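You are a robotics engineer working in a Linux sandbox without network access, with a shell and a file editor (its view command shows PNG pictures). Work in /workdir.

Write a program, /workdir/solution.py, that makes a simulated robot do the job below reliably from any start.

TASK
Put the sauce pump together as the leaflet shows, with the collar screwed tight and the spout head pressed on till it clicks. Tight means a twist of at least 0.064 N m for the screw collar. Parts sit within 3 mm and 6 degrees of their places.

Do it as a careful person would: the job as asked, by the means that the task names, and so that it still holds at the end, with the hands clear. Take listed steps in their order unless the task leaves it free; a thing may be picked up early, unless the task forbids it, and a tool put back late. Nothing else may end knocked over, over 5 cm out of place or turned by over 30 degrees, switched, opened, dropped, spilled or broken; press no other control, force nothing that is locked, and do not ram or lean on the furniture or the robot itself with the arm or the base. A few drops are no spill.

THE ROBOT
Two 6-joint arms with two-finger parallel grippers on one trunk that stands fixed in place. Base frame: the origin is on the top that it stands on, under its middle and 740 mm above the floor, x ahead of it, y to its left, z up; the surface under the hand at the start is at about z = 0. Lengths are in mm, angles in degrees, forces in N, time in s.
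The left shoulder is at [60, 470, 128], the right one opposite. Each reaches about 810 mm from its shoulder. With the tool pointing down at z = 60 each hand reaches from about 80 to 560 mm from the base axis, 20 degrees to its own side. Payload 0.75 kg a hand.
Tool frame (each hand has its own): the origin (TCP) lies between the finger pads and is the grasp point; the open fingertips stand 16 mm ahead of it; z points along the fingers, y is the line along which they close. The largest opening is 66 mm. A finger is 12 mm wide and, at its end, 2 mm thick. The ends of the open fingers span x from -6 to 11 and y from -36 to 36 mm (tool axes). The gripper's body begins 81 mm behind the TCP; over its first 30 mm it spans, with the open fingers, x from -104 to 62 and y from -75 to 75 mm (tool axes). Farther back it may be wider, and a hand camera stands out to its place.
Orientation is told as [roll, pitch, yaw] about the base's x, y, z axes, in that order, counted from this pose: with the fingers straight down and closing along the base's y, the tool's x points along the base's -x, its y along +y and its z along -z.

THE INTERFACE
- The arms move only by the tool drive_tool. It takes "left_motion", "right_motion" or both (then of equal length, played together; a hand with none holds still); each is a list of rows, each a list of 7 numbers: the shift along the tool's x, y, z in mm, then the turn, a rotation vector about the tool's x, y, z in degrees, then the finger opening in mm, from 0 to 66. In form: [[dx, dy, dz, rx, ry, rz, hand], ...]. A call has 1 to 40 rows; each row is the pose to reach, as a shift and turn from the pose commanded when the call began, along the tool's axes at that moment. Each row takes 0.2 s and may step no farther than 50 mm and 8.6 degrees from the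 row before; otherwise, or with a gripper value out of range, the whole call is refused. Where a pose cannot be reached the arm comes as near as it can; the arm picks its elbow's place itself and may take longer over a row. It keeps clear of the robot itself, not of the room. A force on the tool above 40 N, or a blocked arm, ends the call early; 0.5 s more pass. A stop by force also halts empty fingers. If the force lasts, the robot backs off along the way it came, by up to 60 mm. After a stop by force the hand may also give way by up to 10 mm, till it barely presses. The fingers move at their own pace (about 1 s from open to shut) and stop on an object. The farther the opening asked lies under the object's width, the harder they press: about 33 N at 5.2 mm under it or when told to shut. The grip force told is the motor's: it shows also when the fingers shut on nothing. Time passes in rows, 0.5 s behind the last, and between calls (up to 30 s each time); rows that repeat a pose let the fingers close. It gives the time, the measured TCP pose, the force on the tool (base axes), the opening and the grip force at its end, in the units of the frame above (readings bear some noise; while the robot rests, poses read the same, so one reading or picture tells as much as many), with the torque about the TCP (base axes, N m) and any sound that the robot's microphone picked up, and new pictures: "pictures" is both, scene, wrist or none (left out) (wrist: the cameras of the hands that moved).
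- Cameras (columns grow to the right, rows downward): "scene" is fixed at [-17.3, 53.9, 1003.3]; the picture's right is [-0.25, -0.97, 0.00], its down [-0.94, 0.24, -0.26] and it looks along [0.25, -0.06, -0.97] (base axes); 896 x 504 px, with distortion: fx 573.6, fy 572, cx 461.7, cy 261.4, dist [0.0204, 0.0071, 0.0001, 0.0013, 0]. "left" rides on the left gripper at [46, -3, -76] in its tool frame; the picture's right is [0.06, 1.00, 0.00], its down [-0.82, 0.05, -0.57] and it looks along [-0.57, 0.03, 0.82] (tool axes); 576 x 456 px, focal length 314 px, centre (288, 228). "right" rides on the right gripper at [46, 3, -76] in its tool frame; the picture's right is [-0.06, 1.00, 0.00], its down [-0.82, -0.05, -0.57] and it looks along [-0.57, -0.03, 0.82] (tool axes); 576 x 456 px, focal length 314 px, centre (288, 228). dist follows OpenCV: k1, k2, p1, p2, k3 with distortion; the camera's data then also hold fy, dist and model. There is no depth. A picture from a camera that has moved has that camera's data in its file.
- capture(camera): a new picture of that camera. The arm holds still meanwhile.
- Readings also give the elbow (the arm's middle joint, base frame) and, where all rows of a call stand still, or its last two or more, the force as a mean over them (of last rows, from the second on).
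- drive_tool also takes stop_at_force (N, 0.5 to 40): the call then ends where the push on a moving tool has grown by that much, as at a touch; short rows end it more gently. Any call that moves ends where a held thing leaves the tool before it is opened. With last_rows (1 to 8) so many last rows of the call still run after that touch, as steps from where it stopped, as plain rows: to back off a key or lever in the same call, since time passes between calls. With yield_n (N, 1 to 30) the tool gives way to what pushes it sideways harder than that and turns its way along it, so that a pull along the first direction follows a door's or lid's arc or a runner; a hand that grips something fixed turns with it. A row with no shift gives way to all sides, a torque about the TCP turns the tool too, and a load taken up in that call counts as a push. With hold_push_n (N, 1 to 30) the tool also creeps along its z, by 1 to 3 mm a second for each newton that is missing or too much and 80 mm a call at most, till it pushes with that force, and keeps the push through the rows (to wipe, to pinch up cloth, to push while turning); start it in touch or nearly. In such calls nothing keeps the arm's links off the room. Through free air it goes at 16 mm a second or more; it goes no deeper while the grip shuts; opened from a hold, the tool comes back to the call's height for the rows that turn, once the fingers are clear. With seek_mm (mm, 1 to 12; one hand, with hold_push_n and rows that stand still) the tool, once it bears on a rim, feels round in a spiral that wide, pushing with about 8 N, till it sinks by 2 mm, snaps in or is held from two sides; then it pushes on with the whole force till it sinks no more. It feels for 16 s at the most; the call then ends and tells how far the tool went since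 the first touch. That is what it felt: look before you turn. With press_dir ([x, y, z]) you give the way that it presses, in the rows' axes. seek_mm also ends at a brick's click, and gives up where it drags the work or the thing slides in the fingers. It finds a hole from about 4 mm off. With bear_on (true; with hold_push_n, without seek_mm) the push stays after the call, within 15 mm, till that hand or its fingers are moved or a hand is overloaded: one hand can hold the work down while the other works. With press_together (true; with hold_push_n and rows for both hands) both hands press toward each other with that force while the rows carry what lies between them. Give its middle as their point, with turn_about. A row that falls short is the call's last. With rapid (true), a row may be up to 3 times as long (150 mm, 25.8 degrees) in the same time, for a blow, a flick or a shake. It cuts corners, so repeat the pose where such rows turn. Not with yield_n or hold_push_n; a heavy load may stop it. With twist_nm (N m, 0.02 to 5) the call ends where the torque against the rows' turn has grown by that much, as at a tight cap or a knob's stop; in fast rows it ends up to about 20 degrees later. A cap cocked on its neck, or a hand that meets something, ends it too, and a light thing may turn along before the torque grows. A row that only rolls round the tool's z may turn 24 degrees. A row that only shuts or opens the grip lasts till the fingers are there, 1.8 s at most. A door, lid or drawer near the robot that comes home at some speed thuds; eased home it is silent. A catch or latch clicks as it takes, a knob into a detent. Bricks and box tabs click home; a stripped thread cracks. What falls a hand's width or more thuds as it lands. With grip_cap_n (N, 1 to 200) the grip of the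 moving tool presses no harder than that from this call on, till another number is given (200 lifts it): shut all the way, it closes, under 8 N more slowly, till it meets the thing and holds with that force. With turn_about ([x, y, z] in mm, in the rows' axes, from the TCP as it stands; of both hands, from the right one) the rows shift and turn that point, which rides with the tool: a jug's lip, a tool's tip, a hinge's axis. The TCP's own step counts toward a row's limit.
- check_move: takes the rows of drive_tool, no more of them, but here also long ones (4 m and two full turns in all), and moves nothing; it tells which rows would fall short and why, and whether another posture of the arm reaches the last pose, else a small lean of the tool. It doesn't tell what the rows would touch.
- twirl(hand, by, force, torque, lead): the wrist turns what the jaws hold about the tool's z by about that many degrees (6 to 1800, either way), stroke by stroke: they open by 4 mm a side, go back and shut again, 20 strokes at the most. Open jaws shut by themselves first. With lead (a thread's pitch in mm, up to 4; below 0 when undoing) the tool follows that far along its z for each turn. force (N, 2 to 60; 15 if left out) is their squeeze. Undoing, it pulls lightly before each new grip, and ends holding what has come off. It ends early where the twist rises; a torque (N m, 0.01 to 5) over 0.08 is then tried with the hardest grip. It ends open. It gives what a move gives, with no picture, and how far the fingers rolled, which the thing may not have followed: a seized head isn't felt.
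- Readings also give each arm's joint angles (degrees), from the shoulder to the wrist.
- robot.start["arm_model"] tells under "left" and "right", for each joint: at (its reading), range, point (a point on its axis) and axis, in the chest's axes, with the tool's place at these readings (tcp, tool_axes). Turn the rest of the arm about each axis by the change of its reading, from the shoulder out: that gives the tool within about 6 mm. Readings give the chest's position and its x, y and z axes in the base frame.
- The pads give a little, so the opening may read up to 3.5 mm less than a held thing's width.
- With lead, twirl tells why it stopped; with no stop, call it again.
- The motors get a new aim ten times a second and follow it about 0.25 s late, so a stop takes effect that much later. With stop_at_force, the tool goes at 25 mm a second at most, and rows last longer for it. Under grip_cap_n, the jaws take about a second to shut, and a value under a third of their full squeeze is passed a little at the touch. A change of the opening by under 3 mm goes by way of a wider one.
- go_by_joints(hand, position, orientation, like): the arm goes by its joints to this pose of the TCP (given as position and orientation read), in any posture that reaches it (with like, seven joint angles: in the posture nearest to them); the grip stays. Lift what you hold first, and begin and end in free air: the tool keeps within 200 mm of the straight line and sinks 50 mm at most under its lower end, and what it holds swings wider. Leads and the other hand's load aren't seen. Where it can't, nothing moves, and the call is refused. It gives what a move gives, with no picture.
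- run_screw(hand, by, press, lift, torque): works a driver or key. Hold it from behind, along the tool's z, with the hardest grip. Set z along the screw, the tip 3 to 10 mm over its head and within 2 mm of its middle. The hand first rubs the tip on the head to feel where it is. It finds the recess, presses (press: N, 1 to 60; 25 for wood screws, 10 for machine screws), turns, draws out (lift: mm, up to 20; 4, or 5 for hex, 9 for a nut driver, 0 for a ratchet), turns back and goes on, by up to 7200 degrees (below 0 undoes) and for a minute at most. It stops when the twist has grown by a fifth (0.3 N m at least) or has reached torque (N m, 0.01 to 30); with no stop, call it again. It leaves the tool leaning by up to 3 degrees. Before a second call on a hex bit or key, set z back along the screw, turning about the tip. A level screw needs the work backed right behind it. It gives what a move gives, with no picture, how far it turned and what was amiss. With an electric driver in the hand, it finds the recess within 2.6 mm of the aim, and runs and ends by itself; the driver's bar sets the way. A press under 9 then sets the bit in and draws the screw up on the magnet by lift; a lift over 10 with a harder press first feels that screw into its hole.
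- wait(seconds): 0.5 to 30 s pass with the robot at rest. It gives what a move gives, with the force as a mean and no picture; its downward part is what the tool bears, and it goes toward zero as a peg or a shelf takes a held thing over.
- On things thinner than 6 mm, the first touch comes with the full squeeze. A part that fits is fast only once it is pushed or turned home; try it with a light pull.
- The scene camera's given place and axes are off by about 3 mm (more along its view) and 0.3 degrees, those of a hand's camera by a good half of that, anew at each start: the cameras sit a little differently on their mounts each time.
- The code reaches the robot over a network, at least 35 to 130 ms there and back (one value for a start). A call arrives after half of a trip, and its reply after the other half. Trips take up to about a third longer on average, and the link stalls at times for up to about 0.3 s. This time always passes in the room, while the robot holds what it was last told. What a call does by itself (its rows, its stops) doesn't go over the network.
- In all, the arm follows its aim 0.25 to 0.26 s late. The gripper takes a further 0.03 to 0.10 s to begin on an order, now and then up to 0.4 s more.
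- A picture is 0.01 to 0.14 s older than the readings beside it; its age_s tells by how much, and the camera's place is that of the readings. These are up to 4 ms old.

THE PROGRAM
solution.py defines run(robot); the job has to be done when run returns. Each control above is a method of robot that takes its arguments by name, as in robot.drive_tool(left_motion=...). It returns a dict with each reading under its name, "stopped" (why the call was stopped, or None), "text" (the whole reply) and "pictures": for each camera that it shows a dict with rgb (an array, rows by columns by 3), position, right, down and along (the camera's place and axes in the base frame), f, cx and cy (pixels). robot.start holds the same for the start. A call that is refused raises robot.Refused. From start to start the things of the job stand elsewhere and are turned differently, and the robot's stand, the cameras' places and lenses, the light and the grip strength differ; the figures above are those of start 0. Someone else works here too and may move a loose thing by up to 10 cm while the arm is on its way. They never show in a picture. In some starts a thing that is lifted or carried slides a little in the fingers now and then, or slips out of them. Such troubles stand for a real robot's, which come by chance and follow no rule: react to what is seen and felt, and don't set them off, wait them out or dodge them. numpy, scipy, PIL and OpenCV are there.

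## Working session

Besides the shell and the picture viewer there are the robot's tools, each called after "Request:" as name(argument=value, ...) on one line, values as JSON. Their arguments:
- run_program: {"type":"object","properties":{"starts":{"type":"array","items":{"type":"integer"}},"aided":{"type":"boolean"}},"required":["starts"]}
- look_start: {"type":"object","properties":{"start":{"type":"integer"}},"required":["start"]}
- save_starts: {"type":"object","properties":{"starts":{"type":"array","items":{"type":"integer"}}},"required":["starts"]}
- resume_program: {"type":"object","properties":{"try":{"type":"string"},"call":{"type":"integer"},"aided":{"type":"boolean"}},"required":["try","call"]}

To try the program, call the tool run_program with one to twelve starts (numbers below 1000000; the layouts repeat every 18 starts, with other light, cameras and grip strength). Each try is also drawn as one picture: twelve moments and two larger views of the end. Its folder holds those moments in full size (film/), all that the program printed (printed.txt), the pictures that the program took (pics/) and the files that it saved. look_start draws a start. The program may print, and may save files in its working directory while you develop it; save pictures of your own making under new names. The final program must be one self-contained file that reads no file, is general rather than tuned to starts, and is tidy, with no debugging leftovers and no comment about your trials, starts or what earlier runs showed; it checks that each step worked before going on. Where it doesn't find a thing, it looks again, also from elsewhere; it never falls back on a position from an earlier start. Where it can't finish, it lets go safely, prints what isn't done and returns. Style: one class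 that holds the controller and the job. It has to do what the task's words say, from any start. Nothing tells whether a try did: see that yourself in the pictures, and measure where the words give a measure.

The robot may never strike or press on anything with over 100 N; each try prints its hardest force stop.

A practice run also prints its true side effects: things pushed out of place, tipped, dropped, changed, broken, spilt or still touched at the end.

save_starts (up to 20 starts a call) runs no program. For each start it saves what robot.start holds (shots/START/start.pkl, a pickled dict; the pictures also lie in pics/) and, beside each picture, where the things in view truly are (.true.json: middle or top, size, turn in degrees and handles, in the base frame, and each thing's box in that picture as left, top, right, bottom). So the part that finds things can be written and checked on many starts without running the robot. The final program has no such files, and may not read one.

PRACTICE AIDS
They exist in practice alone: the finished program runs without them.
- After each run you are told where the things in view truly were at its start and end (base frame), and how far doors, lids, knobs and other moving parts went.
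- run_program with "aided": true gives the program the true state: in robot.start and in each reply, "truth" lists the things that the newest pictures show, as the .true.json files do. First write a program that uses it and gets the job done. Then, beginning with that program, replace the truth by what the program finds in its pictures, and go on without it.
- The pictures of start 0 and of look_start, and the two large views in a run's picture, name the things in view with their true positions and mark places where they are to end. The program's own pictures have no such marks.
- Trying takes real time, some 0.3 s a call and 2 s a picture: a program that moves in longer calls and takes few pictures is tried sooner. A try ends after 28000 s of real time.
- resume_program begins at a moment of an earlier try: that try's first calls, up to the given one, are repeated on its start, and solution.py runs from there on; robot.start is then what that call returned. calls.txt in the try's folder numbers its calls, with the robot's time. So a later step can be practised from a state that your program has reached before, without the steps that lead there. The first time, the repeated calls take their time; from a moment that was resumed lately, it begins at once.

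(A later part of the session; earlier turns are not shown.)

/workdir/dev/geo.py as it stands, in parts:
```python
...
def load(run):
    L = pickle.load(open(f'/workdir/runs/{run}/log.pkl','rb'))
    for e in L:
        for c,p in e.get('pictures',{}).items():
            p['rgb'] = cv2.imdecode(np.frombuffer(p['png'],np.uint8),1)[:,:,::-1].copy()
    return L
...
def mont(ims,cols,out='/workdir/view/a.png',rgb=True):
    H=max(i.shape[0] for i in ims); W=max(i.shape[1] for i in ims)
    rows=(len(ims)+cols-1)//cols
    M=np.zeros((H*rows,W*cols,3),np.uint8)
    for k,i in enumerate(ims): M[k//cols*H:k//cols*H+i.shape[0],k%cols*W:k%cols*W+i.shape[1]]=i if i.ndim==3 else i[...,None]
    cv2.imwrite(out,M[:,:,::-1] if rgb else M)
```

View /workdir/view/a.png

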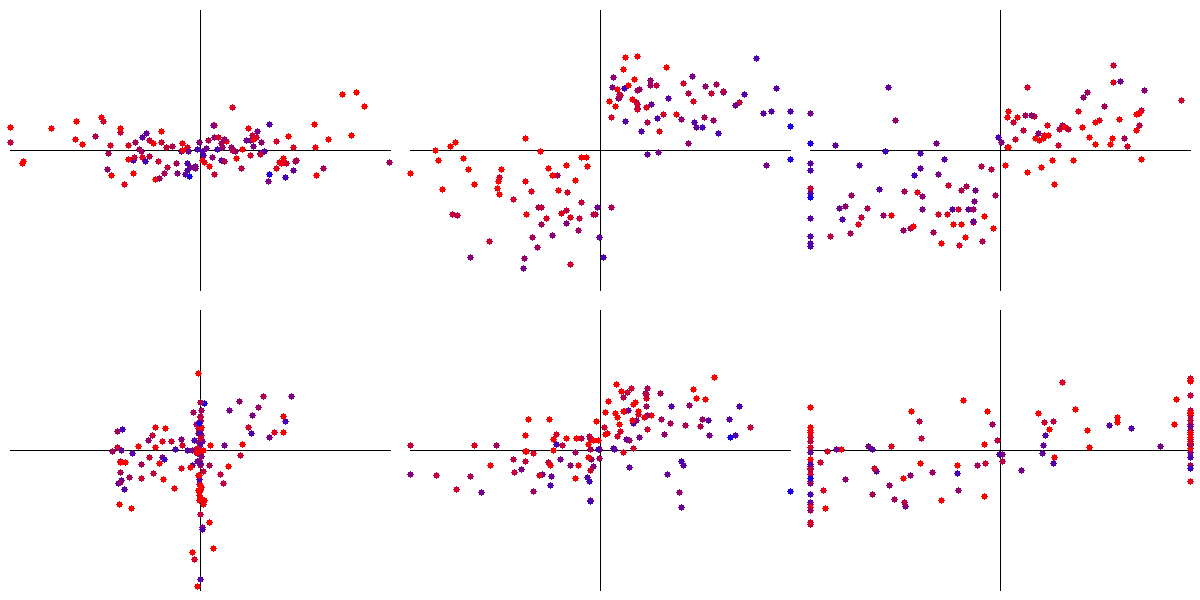

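```bash
cd /workdir; cat > dev/base.py <<'EOF'
import numpy as np, cv2, time, os, pickle
from scipy.spatial.transform import Rotation as Rot
R0 = np.diag([-1.0, 1.0, -1.0])
def rpy2R(o): return Rot.from_euler('xyz', o, degrees=True).as_matrix() @ R0
def R2rpy(R): return Rot.from_matrix(R @ R0).as_euler('xyz', degrees=True)
def aim(yaw,pitch=0): return rpy2R([0,pitch,yaw])
def rot(ax,a): return Rot.from_euler(ax,a,degrees=True).as_matrix()
SG={'left':1,'right':-1}
UP=np.hypot(300,60); OFF=np.degrees(np.arctan2(60,300))
def fk(h,q):
    s=SG[h]; R=rot('z',-s*q[0])@rot('y',q[1]); p=np.array([60,470*s,128.])+R@[60,0,300]
    R=R@rot('y',q[2]); p=p+R@[0,0,300]
    R=R@rot('z',-s*q[3])@rot('y',q[4])@rot('z',-s*q[5])
    return p+R@[0,0,199.7],R
def ik(h,p,R):
    s=SG[h]; w=p-199.7*R[:,2]-[60,470*s,128.]; d=np.linalg.norm(w)
    c=(d*d-UP*UP-300**2)/(2*UP*300)
    if abs(c)>1: return None
    e=np.arccos(c); a1=np.degrees(np.arctan2(w[1],w[0]))
    q2=np.degrees(np.arctan2(np.hypot(w[0],w[1]),w[2])-np.arctan2(300*np.sin(e),UP+300*np.cos(e)))-OFF; q3=np.degrees(e)+OFF
    a,b,c=Rot.from_matrix((rot('z',a1)@rot('y',q2+q3)).T@R).as_euler('ZYZ',degrees=True)
    return np.array([-s*a1,q2,q3,-s*a,b,-s*c])
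def ok(q): return q is not None and q[2]>22 and q[2]<165 and abs(q[3])<100 and 8<q[4]<122 and abs(q[5])<170 and -90<q[1]<68
class Dev:
    def __init__(s, robot):
        s.r = robot; s.last = robot.start; s.items=[]; s.f=open('dev.txt','w')
        s.cmd = {h: [np.array(s.last[h+'_position'], float), rpy2R(s.last[h+'_orientation'])] for h in ('left','right')}
        s.gap = {'left':66.0,'right':66.0}; s.add(robot.start)
    def add(s, r, **kw):
        s.last=r
        e = {k:v for k,v in r.items() if k not in ('pictures',)}
        e['pictures'] = {c:{k:v for k,v in p.items()} for c,p in r.get('pictures',{}).items()}
        for c,p in e['pictures'].items():
            p['png'] = cv2.imencode('.png', p.pop('rgb')[:,:,::-1])[1].tobytes()
        e.update(kw); s.items.append(e); return r
    def save(s): pickle.dump(s.items, open('log.pkl','wb')); s.f.flush()
    def pose(s,h): return np.array(s.last[h+'_position'], float), rpy2R(s.last[h+'_orientation'])
    def q(s,h): return ik(h,*s.pose(h))
    def play(s,h,poses,pics='none',tag='',**kw):
        p0,Ra=s.cmd[h]
        rows=[[float(x) for x in (*(Ra.T@(p-p0)),*Rot.from_matrix(Ra.T@R).as_rotvec(degrees=True),s.gap[h])] for p,R in poses]
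        r=s.r.drive_tool(**{h+'_motion': rows}, pictures=pics, **kw); s.cmd[h]=list(poses[-1])
        if r['stopped'] or 'short' in r['text']: print(tag,r['stopped'],r['text'][-300:])
        return s.add(r,hand=h,cmd=[x.copy() for x in s.cmd[h]],tag=tag)
    def move(s,h,p,R,gap=None,hold=1,**kw):
        if gap is not None: s.gap[h]=gap
        p=np.array(p,float); qa,qb=ik(h,*s.cmd[h]),ik(h,p,R); pa=s.cmd[h][0]
        n=int(max(1,np.ceil(np.linalg.norm(p-pa)/35),np.ceil(np.linalg.norm(qb-qa)/6.5)))
        poses=[]
        for k in range(1,n+1):
            P,Rk=fk(h,qa+(qb-qa)*k/n); P2=pa+(p-pa)*k/n
            poses.append((P2 if ok(ik(h,P2,Rk)) else P,Rk))
        poses+=[poses[-1]]*hold
        while len(poses)>20: s.play(h,poses[:18]); poses=poses[18:]
        return s.play(h,poses,**kw)
    def joints(s,h,p,R,**kw):
        r=s.r.go_by_joints(hand=h,position=[float(x) for x in p],orientation=[float(x) for x in R2rpy(R)],**kw)
        s.cmd[h]=[np.array(p,float),R]
        return s.add(r,hand=h,cmd=[x.copy() for x in s.cmd[h]],tag='gbj')
EOF
cat > dev/e3.py <<'EOF'
def run(robot):
    d = Dev(robot)
    for h in SG: print(np.round(d.q(h),2), robot.start[h+'_joint angles'])
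    d.joints('right',[300,-470,260],aim(0))
    print(np.round(ik('right',*d.cmd['right'])-d.q('right'),2))
    for h,P in (('left',[300,100,200]),('left',[200,150,150]),('right',[300,-200,150])):
        if h=='right': d.move('left',[300,470,260],aim(0))
        d.joints(h,P,aim(-30*SG[h])); print(np.round(ik(h,*d.cmd[h])-d.q(h),2), d.last['time_s'])
        q0=ik(h,*d.cmd[h])
        for a in [*np.arange(0,2.1,.25),*np.arange(1.75,-2.1,-.25),*np.arange(-1.75,1.1,.25)]:
            d.play(h,[fk(h,q0+a*np.array([1,1,-1,1,1,1]))],tag='hyst')
        d.add(robot.wait(seconds=3),hand=h,cmd=d.cmd[h],tag='hyst')
        for rep in range(2):
            d.play(h,[fk(h,q0+(-1)**(k+rep)*a*np.ones(6)) for k,a in enumerate(np.linspace(1.5,0,16))],tag='dither'); print('dither',np.round(q0-d.q(h),2))
        for v in (2,5,10):
            for z in (-40,0):
                p0,R=d.cmd[h]; p1=np.array(P)+[0,0,z]; n=40//v
                d.play(h,[(p0+(p1-p0)*k/n,R) for k in range(1,n+1)],tag='vert'); print('vert',v,z,np.round(ik(h,*d.cmd[h])-d.q(h),2),np.round(d.pose(h)[0]-p1,1))
    d.save()
EOF
cat dev/base.py dev/e3.py > solution.py
```

```text
(no output)
```

Request:
run_program(starts=[0])

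```text
start 0: the program crashed; ended at 36 s after 41 calls; force stops 0; side effects: none; picture: runs/006_start0/film.png
truly, at the start (base frame, mm): sauce jar middle [347.0, 107.0, 43.0], turned 130.0 degrees; pump lid middle [322.0, 347.0, 19.0], turned -1.0 degrees; pump barrel middle [316.0, -279.0, 51.0], turned 141.0 degrees; valve ball middle [177.0, -252.0, 8.0], turned -19.0 degrees; pump spring middle [249.0, -113.0, 22.0], turned 57.0 degrees; plunger middle [128.0, -187.0, 43.0], turned 37.0 degrees; screw collar middle [197.0, 155.0, 9.0], turned -71.0 degrees; spout head middle [431.0, -167.0, 17.0], turned -70.0 degrees; green parts tray middle [300.0, -120.0, 8.0], turned -90.0 degrees; sauce pump leaflet middle [600.0, 100.0, 133.0], turned -90.0 degrees; green lid tray middle [336.0, 340.0, 5.0], turned -91.0 degrees; glass cloth middle [578.0, -256.0, 27.0], its own corners [[540.0, -300.0, 1.0], [548.0, -385.0, 6.0], [612.0, -285.0, 1.0], [522.0, -140.0, 11.0]], 17% lying open
truly, at the end (base frame, mm): sauce jar middle [347.0, 107.0, 43.0], turned 130.0 degrees; pump lid middle [322.0, 347.0, 19.0], turned -1.0 degrees; pump barrel middle [316.0, -279.0, 51.0], turned 141.0 degrees; valve ball middle [177.0, -252.0, 8.0], turned -19.0 degrees; pump spring middle [249.0, -113.0, 22.0], turned 57.0 degrees; plunger middle [128.0, -187.0, 43.0], turned 37.0 degrees; screw collar middle [197.0, 155.0, 9.0], turned -71.0 degrees; spout head middle [431.0, -167.0, 17.0], turned -70.0 degrees; green parts tray middle [300.0, -120.0, 8.0], turned -90.0 degrees; green lid tray middle [336.0, 340.0, 5.0], turned -91.0 degrees; sauce pump leaflet middle [600.0, 100.0, 133.0], turned -90.0 degrees; box of nitrile gloves middle [480.0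, -800.0, 241.0], turned 90.0 degrees; glass cloth middle [578.0, -256.0, 27.0], its own corners [[540.0, -300.0, 1.0], [548.0, -385.0, 6.0], [612.0, -285.0, 1.0], [522.0, -140.0, 11.0]], 17% lying open
[ 5.1190e+01  1.3270e+01  6.5750e+01 -5.0000e-02  1.0184e+02  5.0980e+01] [51.2, 13.4, 0.0, 65.6, 0.0, 101.9, 50.9]
[ 5.248e+01  1.898e+01  6.294e+01 -5.000e-02  9.879e+01  5.217e+01] [52.4, 19.1, 0.0, 62.8, 0.0, 98.9, 52.2]
[-0.13 -0.67 -0.08  0.1  -0.06  0.08]
[ 0.04 -0.41  0.21 -0.01 -0.48 -0.36] 3.0
Traceback (most recent call last):
  File "solution.py", line 73, in run
    d.play(h,[fk(h,q0+(-1)**(k+rep)*a*np.ones(6)) for k,a in enumerate(np.linspace(1.5,0,16))],tag='dither'); print('dither',np.round(q0-d.q(h),2))
    ~~~~~~^^^^^^^^^^^^^^^^^^^^^^^^^^^^^^^^^^^^^^^^^^^^^^^^^^^^^^^^^^^^^^^^^^^^^^^^^^^^^^^^^^^^^^^^^^^^^^^^^^
  File "solution.py", line 42, in play
    r=s.r.drive_tool(**{h+'_motion': rows}, pictures=pics, **kw); s.cmd[h]=list(poses[-1])
Refused: row 2 steps farther than a row can; nothing moved
```

```bash
cd /workdir; python3 -c "
import pickle,numpy as np
for s in range(0,36,6):
  for h in ('left','right'):
    a=pickle.load(open(f'shots/{s}/start.pkl','rb'))['arm_model'][h]; P=np.array(a['point']); u=P[3]-P[1]; f=P[5]-P[3]
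    print(np.round([np.linalg.norm(u),np.degrees(np.arctan2(np.hypot(*u[:2]),u[2]))-a['at'][1],np.linalg.norm(f),np.degrees(np.arctan2(np.hypot(*f[:2]),f[2]))-a['at'][1]-a['at'][3],np.linalg.norm(a['tcp']-P[5])],2),end=' ')
  print()
"
sed -i 's/np.hypot(300,60); OFF=np.degrees(np.arctan2(60,300))/np.hypot(300,59.55); OFF=np.degrees(np.arctan2(59.55,300))/; s/R@\[60,0,300\]/R@[59.55,0,300]/' dev/base.py
sed -i 's/a\*np.ones(6)) for k,a in enumerate(np.linspace(1.5,0,16))/a*np.array([.7,1,-1,1,1,1])) for k,a in enumerate(np.linspace(1.2,0,16))/' dev/e3.py;  cat dev/base.py dev/e3.py > solution.py
```

```text
[305.92  11.23 299.95  -0.   199.72] [305.86  11.23 300.02   0.   199.72] 
[3.0587e+02 1.1220e+01 3.0004e+02 2.0000e-02 1.9972e+02] [ 3.0587e+02  1.1240e+01  2.9998e+02 -1.0000e-02  1.9982e+02] 
[3.0593e+02 1.1220e+01 3.0000e+02 1.0000e-02 1.9972e+02] [3.0593e+02 1.1230e+01 2.9998e+02 1.0000e-02 1.9972e+02] 
[305.82  11.23 300.05  -0.   199.73] [3.0590e+02 1.1230e+01 3.0002e+02 1.0000e-02 1.9973e+02] 
[305.89  11.23 299.98   0.   199.72] [305.85  11.23 300.05   0.   199.73] 
[305.92  11.23 299.97   0.   199.73] [305.91  11.21 300.01   0.   199.82] 
```

Request:
run_program(starts=[0], aided=true)

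```text
start 0: the program ran to its end; ended at 180 s after 143 calls; force stops 0; side effects: none; picture: runs/007_start0/film.png
truly, at the start (base frame, mm): sauce jar middle [347.0, 107.0, 43.0], turned 130.0 degrees; pump lid middle [322.0, 347.0, 19.0], turned -1.0 degrees; pump barrel middle [316.0, -279.0, 51.0], turned 141.0 degrees; valve ball middle [177.0, -252.0, 8.0], turned -19.0 degrees; pump spring middle [249.0, -113.0, 22.0], turned 57.0 degrees; plunger middle [128.0, -187.0, 43.0], turned 37.0 degrees; screw collar middle [197.0, 155.0, 9.0], turned -71.0 degrees; spout head middle [431.0, -167.0, 17.0], turned -70.0 degrees; green parts tray middle [300.0, -120.0, 8.0], turned -90.0 degrees; sauce pump leaflet middle [600.0, 100.0, 133.0], turned -90.0 degrees; green lid tray middle [336.0, 340.0, 5.0], turned -91.0 degrees; glass cloth middle [578.0, -256.0, 27.0], its own corners [[540.0, -300.0, 1.0], [548.0, -385.0, 6.0], [612.0, -285.0, 1.0], [522.0, -140.0, 11.0]], 17% lying open
truly, at the end (base frame, mm): sauce jar middle [347.0, 107.0, 43.0], turned 130.0 degrees; pump lid middle [322.0, 347.0, 19.0], turned -1.0 degrees; pump barrel middle [316.0, -279.0, 51.0], turned 141.0 degrees; valve ball middle [177.0, -252.0, 8.0], turned -19.0 degrees; pump spring middle [249.0, -113.0, 22.0], turned 57.0 degrees; plunger middle [128.0, -187.0, 43.0], turned 37.0 degrees; screw collar middle [197.0, 155.0, 9.0], turned -71.0 degrees; spout head middle [431.0, -167.0, 17.0], turned -70.0 degrees; green parts tray middle [300.0, -120.0, 8.0], turned -90.0 degrees; teal t-shirt middle [382.0, 583.0, 44.0], its own corners (two of the hem, then the upper outer ends) [[288.0, 575.0, 3.0], [392.0, 601.0, 2.0], [301.0, 454.0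, 12.0], [313.0, 642.0, 1.0]], the middle of its top edge [492.0, 551.0, 5.0], 12% lying open; green lid tray middle [336.0, 340.0, 5.0], turned -91.0 degrees; glass cloth middle [578.0, -256.0, 27.0], its own corners [[540.0, -300.0, 1.0], [548.0, -385.0, 6.0], [612.0, -285.0, 1.0], [522.0, -140.0, 11.0]], 17% lying open; sauce pump leaflet middle [600.0, 100.0, 133.0], turned -90.0 degrees
[ 5.1190e+01  1.3360e+01  6.5630e+01 -5.0000e-02  1.0186e+02  5.0980e+01] [51.2, 13.4, 0.0, 65.6, 0.0, 101.9, 50.9]
[ 5.248e+01  1.908e+01  6.283e+01 -5.000e-02  9.881e+01  5.217e+01] [52.4, 19.1, 0.0, 62.8, 0.0, 98.9, 52.2]
[-0.13 -0.67 -0.08  0.1  -0.06  0.08]
[ 0.04 -0.41  0.21 -0.01 -0.48 -0.36] 3.0
dither [ 0.08 -1.3  -0.45  0.03 -0.17 -0.01]
dither [ 0.07 -1.14 -0.58  0.12  0.2  -0.02]
vert 2 -40 [ 0.07 -0.71  0.17  0.08 -0.4  -0.14] [ 0.5  0.7 -4.6]
vert 2 0 [ 0.03 -1.1  -0.41  0.16 -0.14 -0.16] [  0.3   1.  -10.6]
vert 5 -40 [ 0.02 -0.7   0.44  0.13 -0.59 -0.19] [ 0.6  0.2 -3.1]
vert 5 0 [ 0.02 -1.14 -0.68  0.16 -0.06 -0.16] [ -0.1   1.5 -12.3]
vert 10 -40 [ 0.05 -0.68  0.16  0.08 -0.42 -0.16] [ 0.3  0.7 -4.4]
vert 10 0 [ 0.02 -1.11 -0.76  0.16 -0.01 -0.17] [ -0.2   1.6 -12.5]
[ 0.15 -1.54  0.23  0.12 -0.39 -0.07] 61.4
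dither [ 0.06 -1.03 -0.29  0.08 -0.1   0.05]
dither [ 0.09 -0.7  -0.49  0.03  0.05  0.09]
vert 2 -40 [ 0.06 -0.29  0.11  0.   -0.33 -0.04] [ 0.1  0.7 -1.2]
vert 2 0 [ 0.07 -1.46 -0.86  0.04  0.17 -0.02] [ -0.8   3.2 -13.1]
vert 5 -40 [ 0.04 -0.37  0.34  0.   -0.47 -0.06] [ 0.3  0.  -0.6]
vert 5 0 [-0.   -1.51 -0.93  0.05  0.16 -0.2 ] [ -1.3   3.4 -13.8]
vert 10 -40 [ 0.05 -0.27  0.09  0.   -0.32 -0.15] [ 0.   0.8 -1.2]
vert 10 0 [ 0.02 -1.46 -0.74  0.03  0.05 -0.17] [ -1.    2.9 -12.5]
[-0.07 -0.1  -1.05  0.1  -0.14 -0.19] 123.1
dither [-0.04 -0.83 -0.41  0.1  -0.05  0.04]
dither [ 0.08 -0.65 -0.58 -0.09 -0.    0.11]
vert 2 -40 [ 0.01 -0.39  0.2  -0.07 -0.31  0.04] [-0.2  0.  -1.5]
vert 2 0 [-0.02 -1.52 -0.83  0.    0.14 -0.01] [ -2.2  -2.3 -13.7]
vert 5 -40 [-0.   -0.16 -0.07 -0.07 -0.28  0.02] [-1.1 -0.9 -1.3]
vert 5 0 [ 0.   -1.56 -0.84  0.    0.19  0.02] [ -2.   -2.3 -14. ]
vert 10 -40 [-0.02 -0.02 -0.02 -0.07 -0.47  0.01] [-1.4 -1.1 -0.2]
vert 10 0 [-0.01 -1.46 -0.9   0.    0.14  0.  ] [ -2.4  -2.6 -13.6]
```

```bash
cd /workdir/dev; cat > fr2.py <<'EOF'
from base import *
L=pickle.load(open('/workdir/runs/007_start0/log.pkl','rb'))
E=[e for e in L if e.get('tag')=='hyst']
im=np.full((900,1500,3),255,np.uint8)
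for b in range(3):
    X=E[b*38:(b+1)*38]; h=X[0]['hand']
    C=np.array([ik(h,*e['cmd']) for e in X]); Q=np.array([ik(h,np.array(e[h+'_position']),rpy2R(e[h+'_orientation'])) for e in X])
    for j in range(6):
        ox,oy=j*250+125,b*300+150
        cv2.line(im,(ox-120,oy),(ox+120,oy),(0,0,0)); cv2.line(im,(ox,oy-140),(ox,oy+140),(0,0,0))
        for y in (-1,-.5,.5,1): cv2.line(im,(ox-120,int(oy-y*80)),(ox+120,int(oy-y*80)),(210,210,210))
        pts=np.c_[ox+(C[:,j]-C[0,j])*50,oy-(C[:,j]-Q[:,j])*80].astype(int)
        cv2.polylines(im,[pts],False,(255,0,0))
        for p in pts: cv2.circle(im,tuple(map(int,p)),2,(0,0,255),-1)
    print(np.round(np.diff([e['time_s'] for e in X])[:5],2), np.round(Q[-1]-Q[-2],2))
cv2.imwrite('../view/a.png',im)
EOF
python3 fr2.py
```

```text
[0.8 0.8 0.8 1.  0.8] [ 0.02  0.08 -0.18  0.    0.1   0.02]
[0.9 0.8 0.8 0.8 0.8] [-0.02  0.02 -0.06  0.08 -0.02 -0.04]
[0.7 0.8 0.8 0.8 0.7] [-0.02  0.03 -0.09  0.19  0.   -0.16]
```

View /workdir/view/a.png

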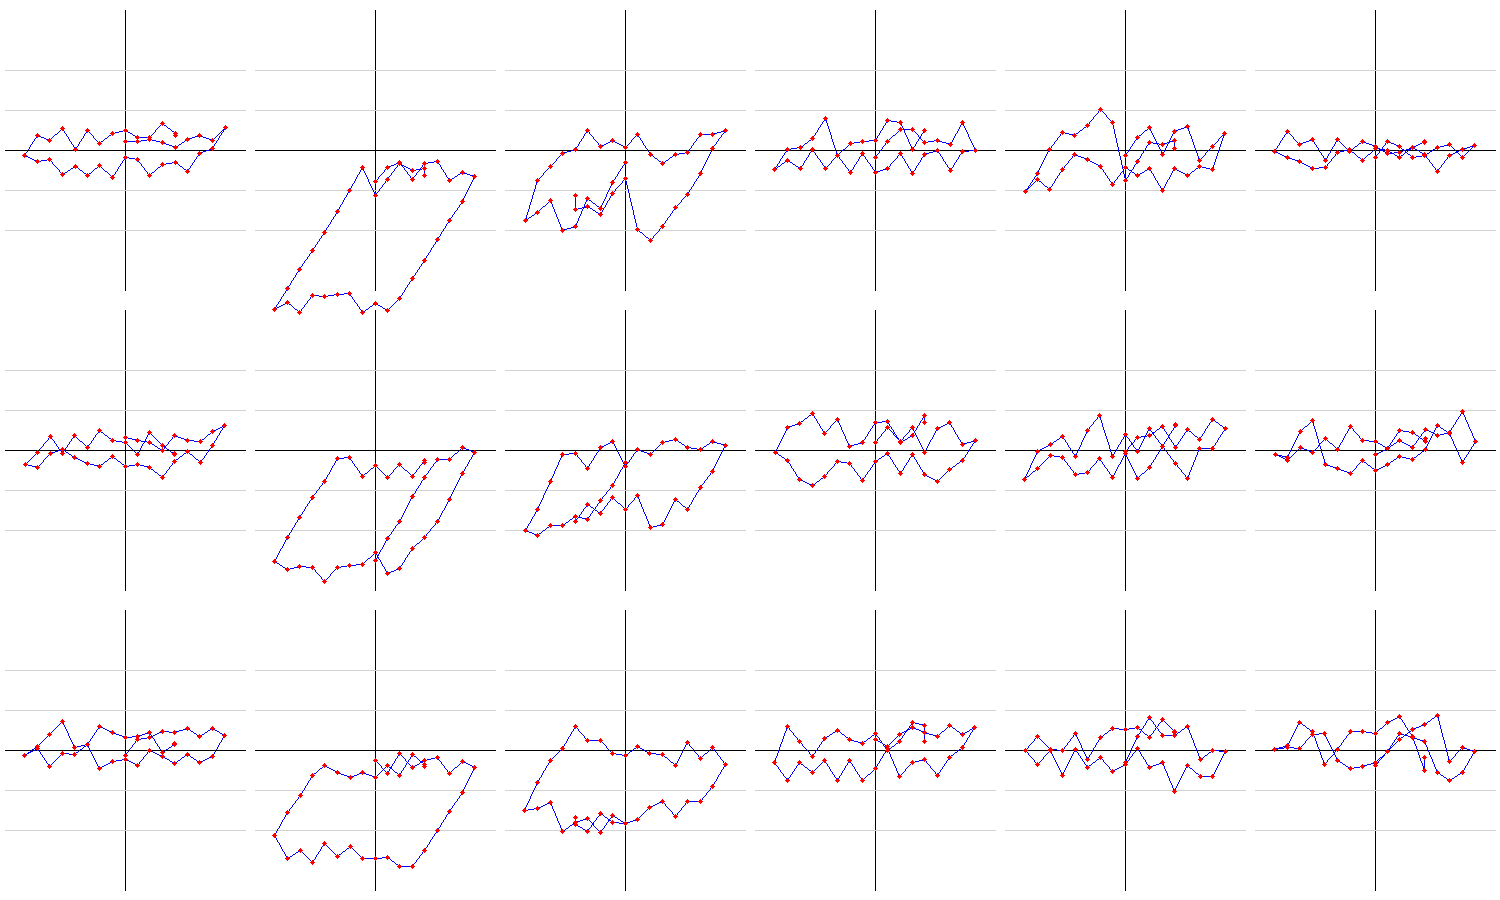

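```bash
cd /workdir; cat > dev/e4.py <<'EOF'
def run(robot):
    d = Dev(robot)
    d.joints('right',[300,-470,260],aim(0)); d.joints('left',[300,470,260],aim(0))
    def view(h,name,P,yaw,pitch,dist,up=190):
        R=aim(yaw,pitch); ray=R@np.array([-.57+.04,0,.82]); ray/=np.linalg.norm(ray)
        p=np.array(P,float)-ray*dist-R@[46,0,-76]
        if not ok(ik(h,p,R)): print('skip',name,yaw,pitch); return
        p0,Ra=d.cmd[h]
        for q,Q in (([p0[0],p0[1],max(p0[2],up)],Ra),([p[0],p[1],max(p[2],up)],R)):
            if ok(ik(h,np.array(q),Q)): d.move(h,q,Q,hold=0)
        d.move(h,p,R,hold=3,pics='wrist',tag=name)
    B=[316,-279,80]
    for yaw,pitch,dist in ((0,20,110),(0,0,120),(0,-25,140),(0,-45,140),(22,-45,140),(45,-45,140),(67,-45,140),(90,-45,140),(90,0,120),(-40,-20,140),(150,0,120)): view('right','barrel',B,yaw,pitch,dist)
    view('right','barrel',[316,-279,45],30,-45,170)
    for yaw,pitch,dist in ((0,20,115),(0,0,115),(0,-35,130),(90,-35,130),(90,0,115)): view('right','spring',[249,-113,28],yaw,pitch,dist)
    for yaw,pitch,dist in ((90,20,160),(90,0,160),(90,-40,160),(130,-30,160)): view('right','plunger',[128,-187,50],yaw,pitch,dist)
    for yaw,pitch,dist in ((90,20,120),(90,0,125),(90,-25,150)): view('right','ball',[177,-252,8],yaw,pitch,dist)
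    for yaw,pitch,dist in ((0,25,130),(0,0,130),(30,-35,140),(80,-35,140),(90,0,130),(110,-35,140)): view('right','head',[437,-160,22],yaw,pitch,dist)
    d.move('right',[*d.cmd['right'][0][:2],200],d.cmd['right'][1]); d.move('right',[300,-470,260],aim(0))
    for yaw,pitch,dist in ((0,30,130),(0,0,130),(-90,0,130),(-90,-35,170),(0,-35,170),(-45,-20,150),(-90,25,220),(0,25,240),(-40,0,240)): view('left','lid',[322,347,30],yaw,pitch,dist)
    for yaw,pitch,dist in ((-90,25,120),(-90,0,125),(-90,-35,140),(-40,-20,140)): view('left','collar',[197,155,12],yaw,pitch,dist)
    for yaw,pitch,dist in ((-50,25,240),(-50,0,220),(40,0,220),(-140,0,220),(-140,-30,220),(-90,-30,240)): view('left','jar',[347,107,80],yaw,pitch,dist)
    d.add(robot.capture(camera='scene'))
    for h in ('left','right'):
        d.move(h,[*d.cmd[h][0][:2],220],d.cmd[h][1]); d.move(h,[260,330*SG[h],200],aim(0 if h=='right' else -60,20))
        for g in (66,55,44,33,22,11,0):
            d.move(h,*d.cmd[h],gap=g,hold=4,pics='wrist',tag='gap')
    d.save()
EOF
cat dev/base.py dev/e4.py > solution.py
```

```text
(no output)
```

Request:
run_program(starts=[0], aided=true)

```text
start 0: the program ran to its end; ended at 375 s after 169 calls; force stops 1, the hardest at 45 N; side effects: none; picture: runs/008_start0/film.png
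truly, at the start (base frame, mm): sauce jar middle [347.0, 107.0, 43.0], turned 130.0 degrees; pump lid middle [322.0, 347.0, 19.0], turned -1.0 degrees; pump barrel middle [316.0, -279.0, 51.0], turned 141.0 degrees; valve ball middle [177.0, -252.0, 8.0], turned -19.0 degrees; pump spring middle [249.0, -113.0, 22.0], turned 57.0 degrees; plunger middle [128.0, -187.0, 43.0], turned 37.0 degrees; screw collar middle [197.0, 155.0, 9.0], turned -71.0 degrees; spout head middle [431.0, -167.0, 17.0], turned -70.0 degrees; green parts tray middle [300.0, -120.0, 8.0], turned -90.0 degrees; sauce pump leaflet middle [600.0, 100.0, 133.0], turned -90.0 degrees; green lid tray middle [336.0, 340.0, 5.0], turned -91.0 degrees; glass cloth middle [578.0, -256.0, 27.0], its own corners [[540.0, -300.0, 1.0], [548.0, -385.0, 6.0], [612.0, -285.0, 1.0], [522.0, -140.0, 11.0]], 17% lying open
truly, at the end (base frame, mm): sauce jar middle [347.0, 107.0, 43.0], turned 130.0 degrees; pump lid middle [322.0, 347.0, 19.0], turned -1.0 degrees; pump barrel middle [313.0, -265.0, 20.0], turned 125.0 degrees; valve ball middle [177.0, -252.0, 8.0], turned -19.0 degrees; pump spring middle [340.0, -149.0, 22.0], turned 68.0 degrees; plunger middle [128.0, -187.0, 43.0], turned 37.0 degrees; screw collar middle [197.0, 155.0, 9.0], turned -71.0 degrees; spout head middle [431.0, -167.0, 17.0], turned -70.0 degrees; green lid tray middle [336.0, 340.0, 5.0], turned -91.0 degrees; green parts tray middle [300.0, -120.0, 8.0], turned -90.0 degrees; teal t-shirt middle [382.0, 583.0, 44.0], its own corners (two of the hem, then the upper outer ends) [[288.0, 575.0, 3.0], [392.0, 601.0, 2.0], [301.0, 454.0, 12.0], [313.0, 642.0, 1.0]], the middle of its top edge [492.0, 551.0, 5.0], 12%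 lying open; glass cloth middle [578.0, -256.0, 27.0], its own corners [[540.0, -300.0, 1.0], [548.0, -385.0, 6.0], [612.0, -285.0, 1.0], [522.0, -140.0, 11.0]], 17% lying open; detergent capsule middle [121.0, -722.0, 296.0], turned 180.0 degrees; sauce pump leaflet middle [600.0, 100.0, 133.0], turned -90.0 degrees
skip barrel 30 -45
collar stopped in row 7 (left hand): the force on the tool passed its limit at 45 N (the readings are from after the stop); the commanded pose is now the measured one 0.0]
chest position: [-0.1, 0.1, 128.1]
chest axes: [[1.0, 0.0, 0.0], [0.0, 1.0, 0.0], [0.0, 0.0, 1.0]]
stops so far: 1, the hardest at 45 N
stopped in row 7 (left hand): the force on the tool passed its limit at 45 N (the readings are from after the stop); the commanded pose is now the measured one
skip jar -50 25
```

```bash
cd /workdir/dev; cat > a2.py <<'EOF'
from geo import *
import sys
L=load(sys.argv[1]); tags=sys.argv[2].split(','); W=int(sys.argv[3]); sc=float(sys.argv[4]); cols=int(sys.argv[5])
ims=[]
for i,e in enumerate(L):
    if e.get('tag') in tags and e['pictures']:
        p=e['pictures'][e['hand']]; im=p['rgb'][::-1,::-1][240-W//2:240+W//2,288-W//2:288+W//2]
        im=cv2.resize(im,None,fx=sc,fy=sc,interpolation=cv2.INTER_CUBIC); cv2.putText(im,f"{i} {e['tag']}",(3,14),0,.5,(255,255,0),1); ims.append(im)
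mont(ims,cols)
EOF
python3 a2.py 008_start0 barrel 220 2 4
```

```text
(no output)
```

View /workdir/view/a.png

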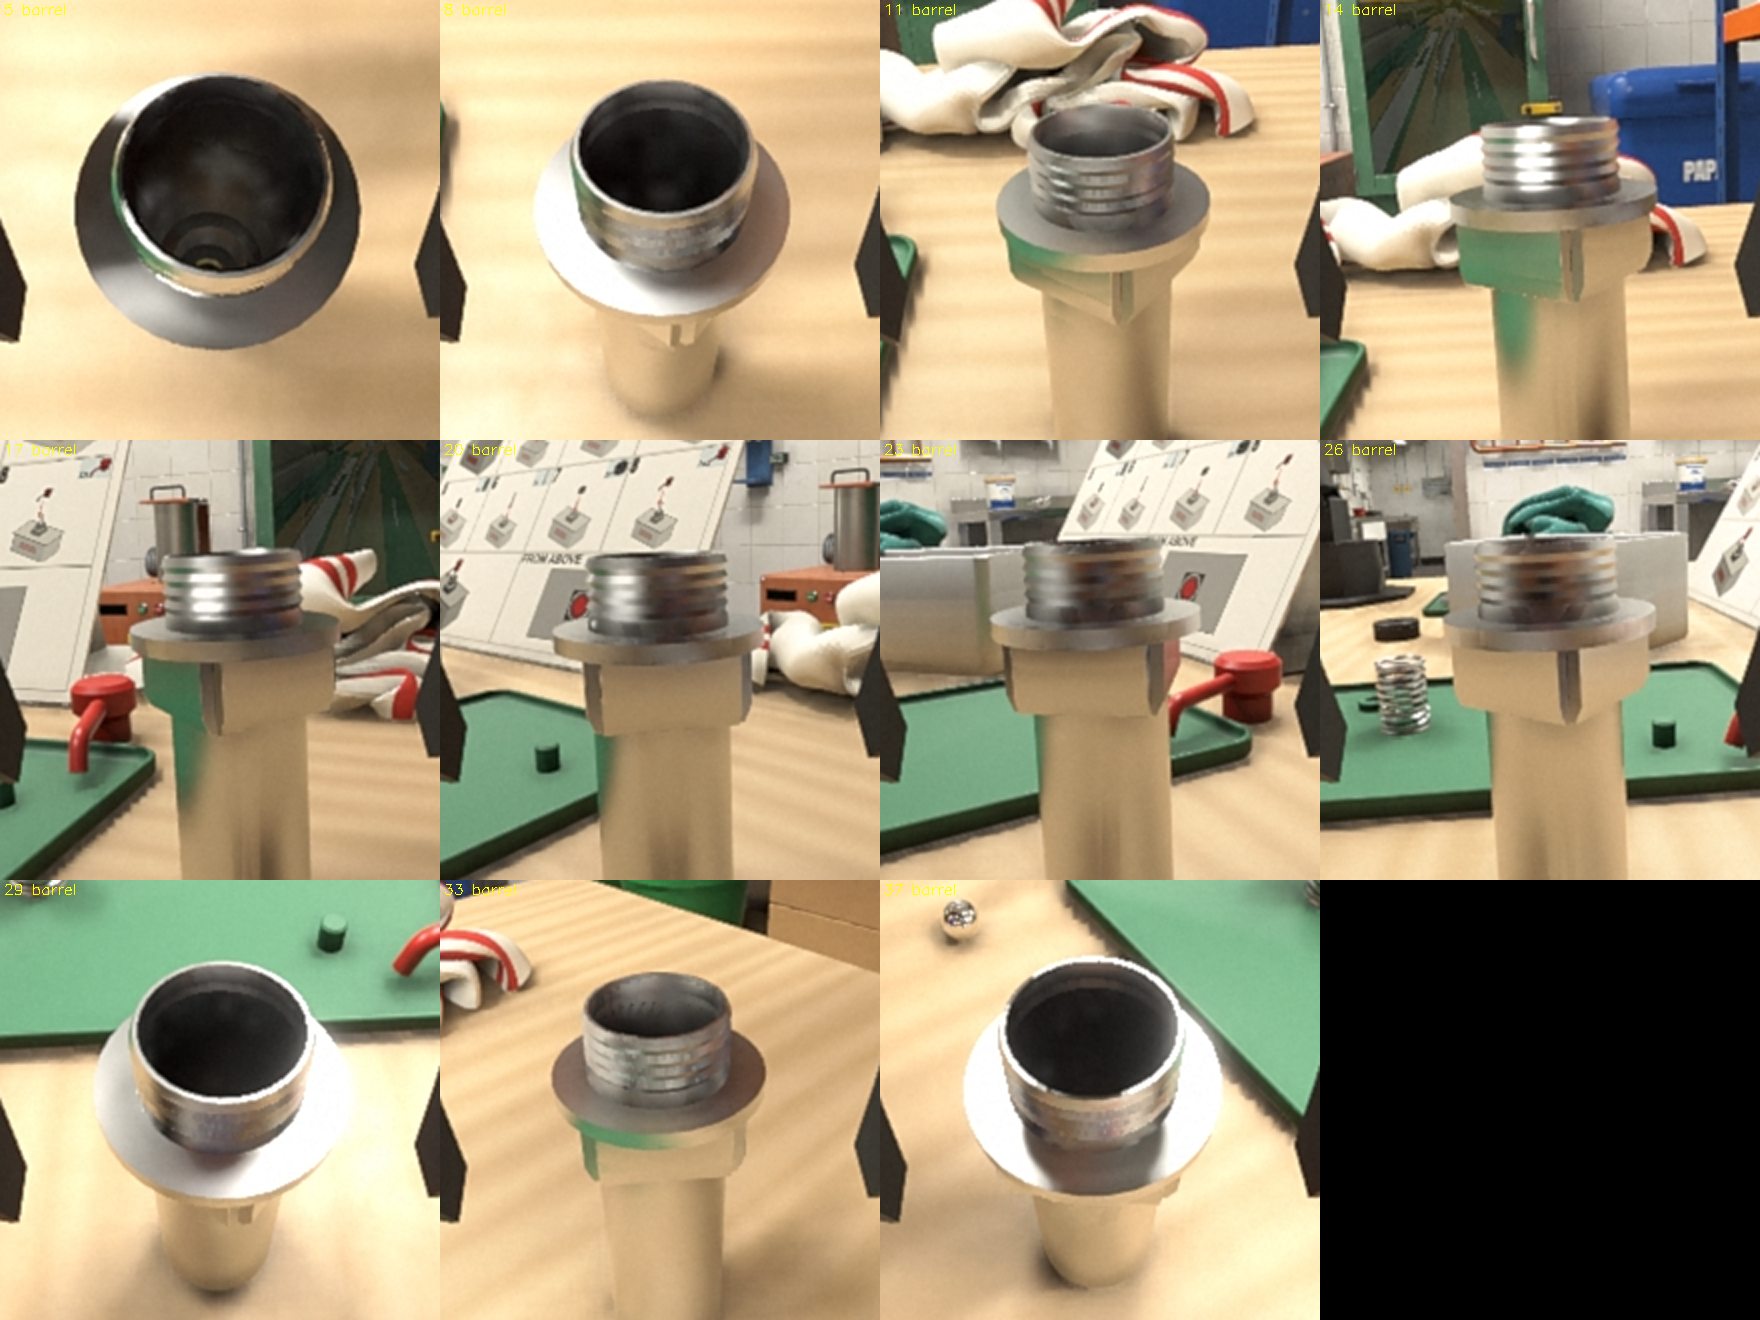

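```bash
cd /workdir/dev; python3 a2.py 008_start0 spring,plunger,ball,head,collar 220 1.35 6
```

```text
(no output)
```

View /workdir/view/a.png

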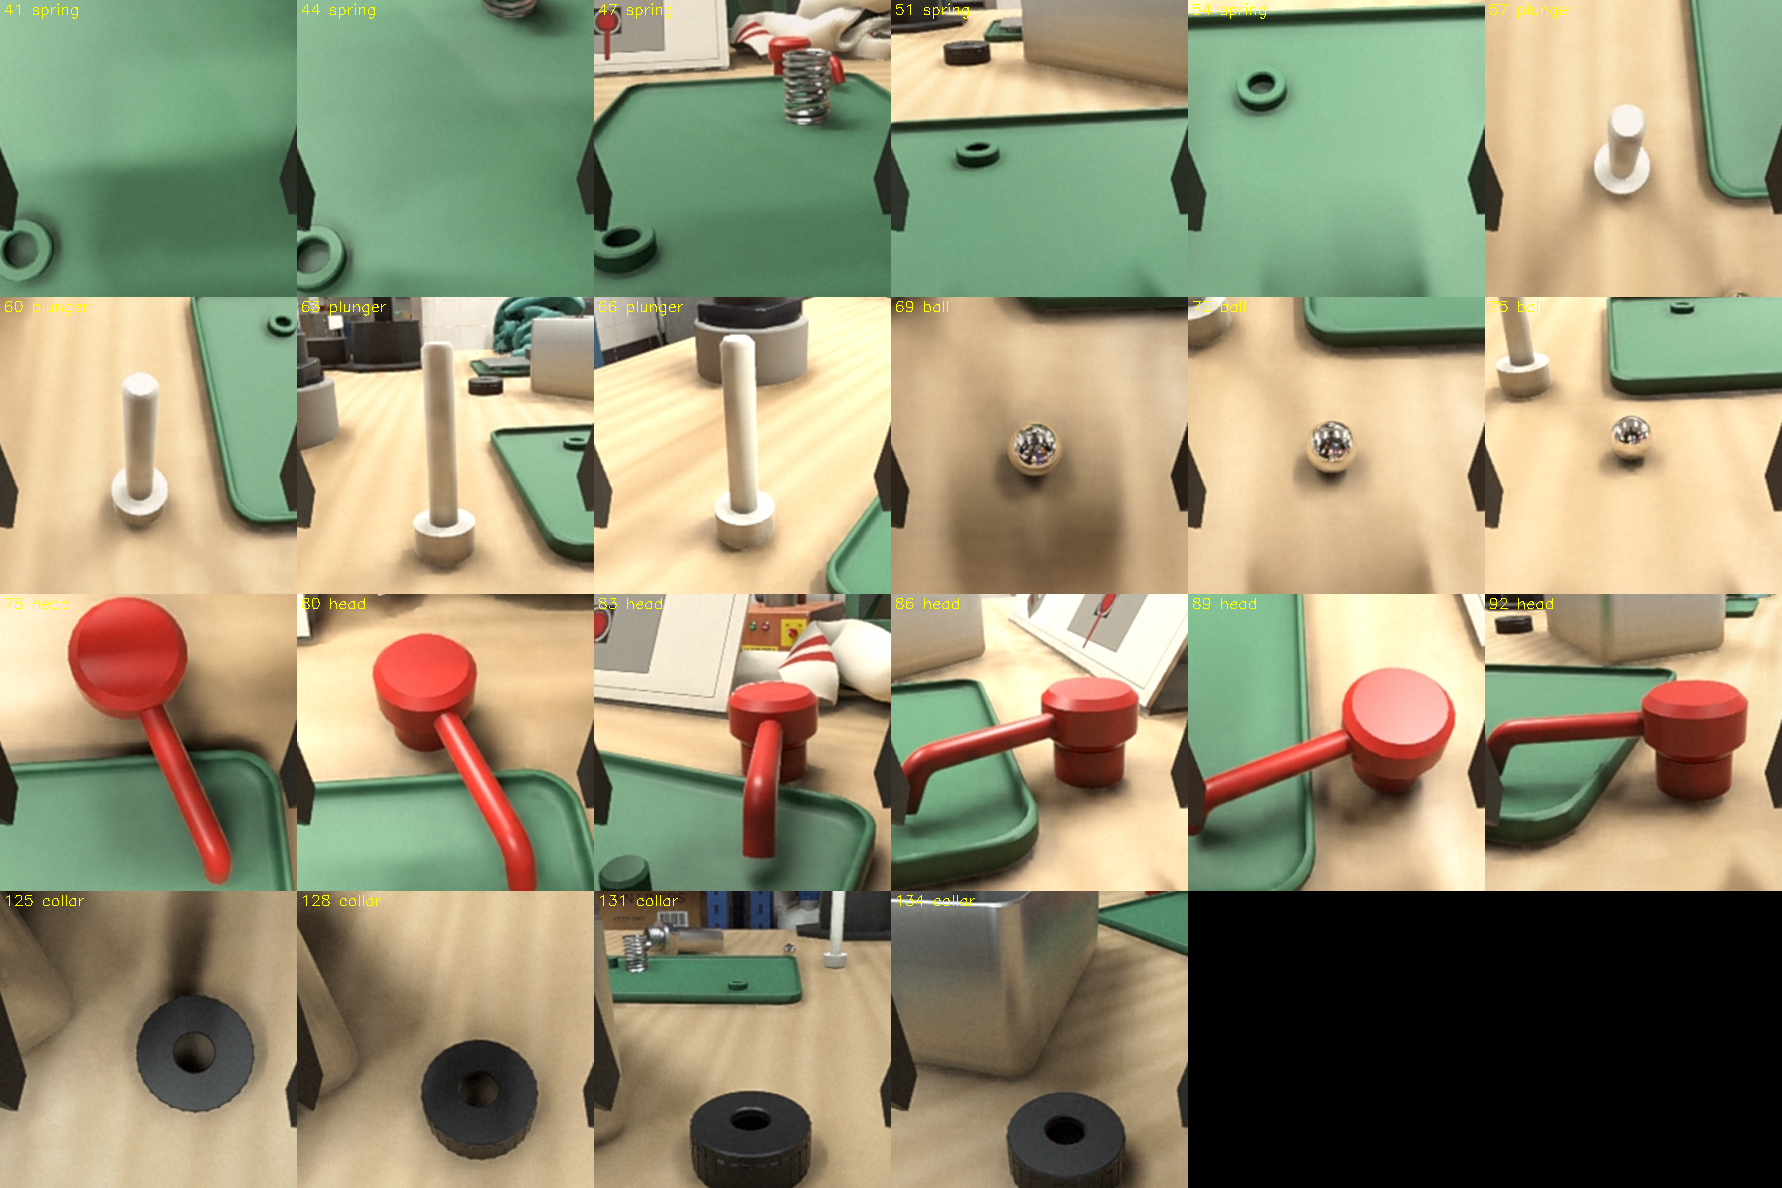

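```bash
cd /workdir/dev; python3 - <<'EOF'
from geo import *
L=load('008_start0')
ims=[]
for i,e in enumerate(L):
    if e.get('tag') in ('lid','jar') and e['pictures']:
        im=e['pictures'][e['hand']]['rgb'][::-1,::-1].copy(); cv2.putText(im,f"{i}",(3,14),0,.5,(255,255,0),1); ims.append(im)
G=[e['pictures']['left']['rgb'][::-1,::-1] for e in L if e.get('tag')=='gap' and e['hand']=='left']
print([(e['left_finger_gap'],e['right_finger_gap']) for e in L if e.get('tag')=='gap'])
mont([ims[k] for k in (0,1,3,5,9,10,12)]+[G[3],G[6]],3)
EOF
```

```text
[(66.0, 66.0), (55.0, 66.0), (43.9, 66.0), (33.0, 66.0), (22.1, 66.0), (10.9, 66.0), (0.0, 66.0), (0.0, 66.0), (0.0, 55.0), (0.0, 43.9), (0.0, 33.0), (0.0, 22.1), (0.0, 10.9), (0.0, 0.0)]
```

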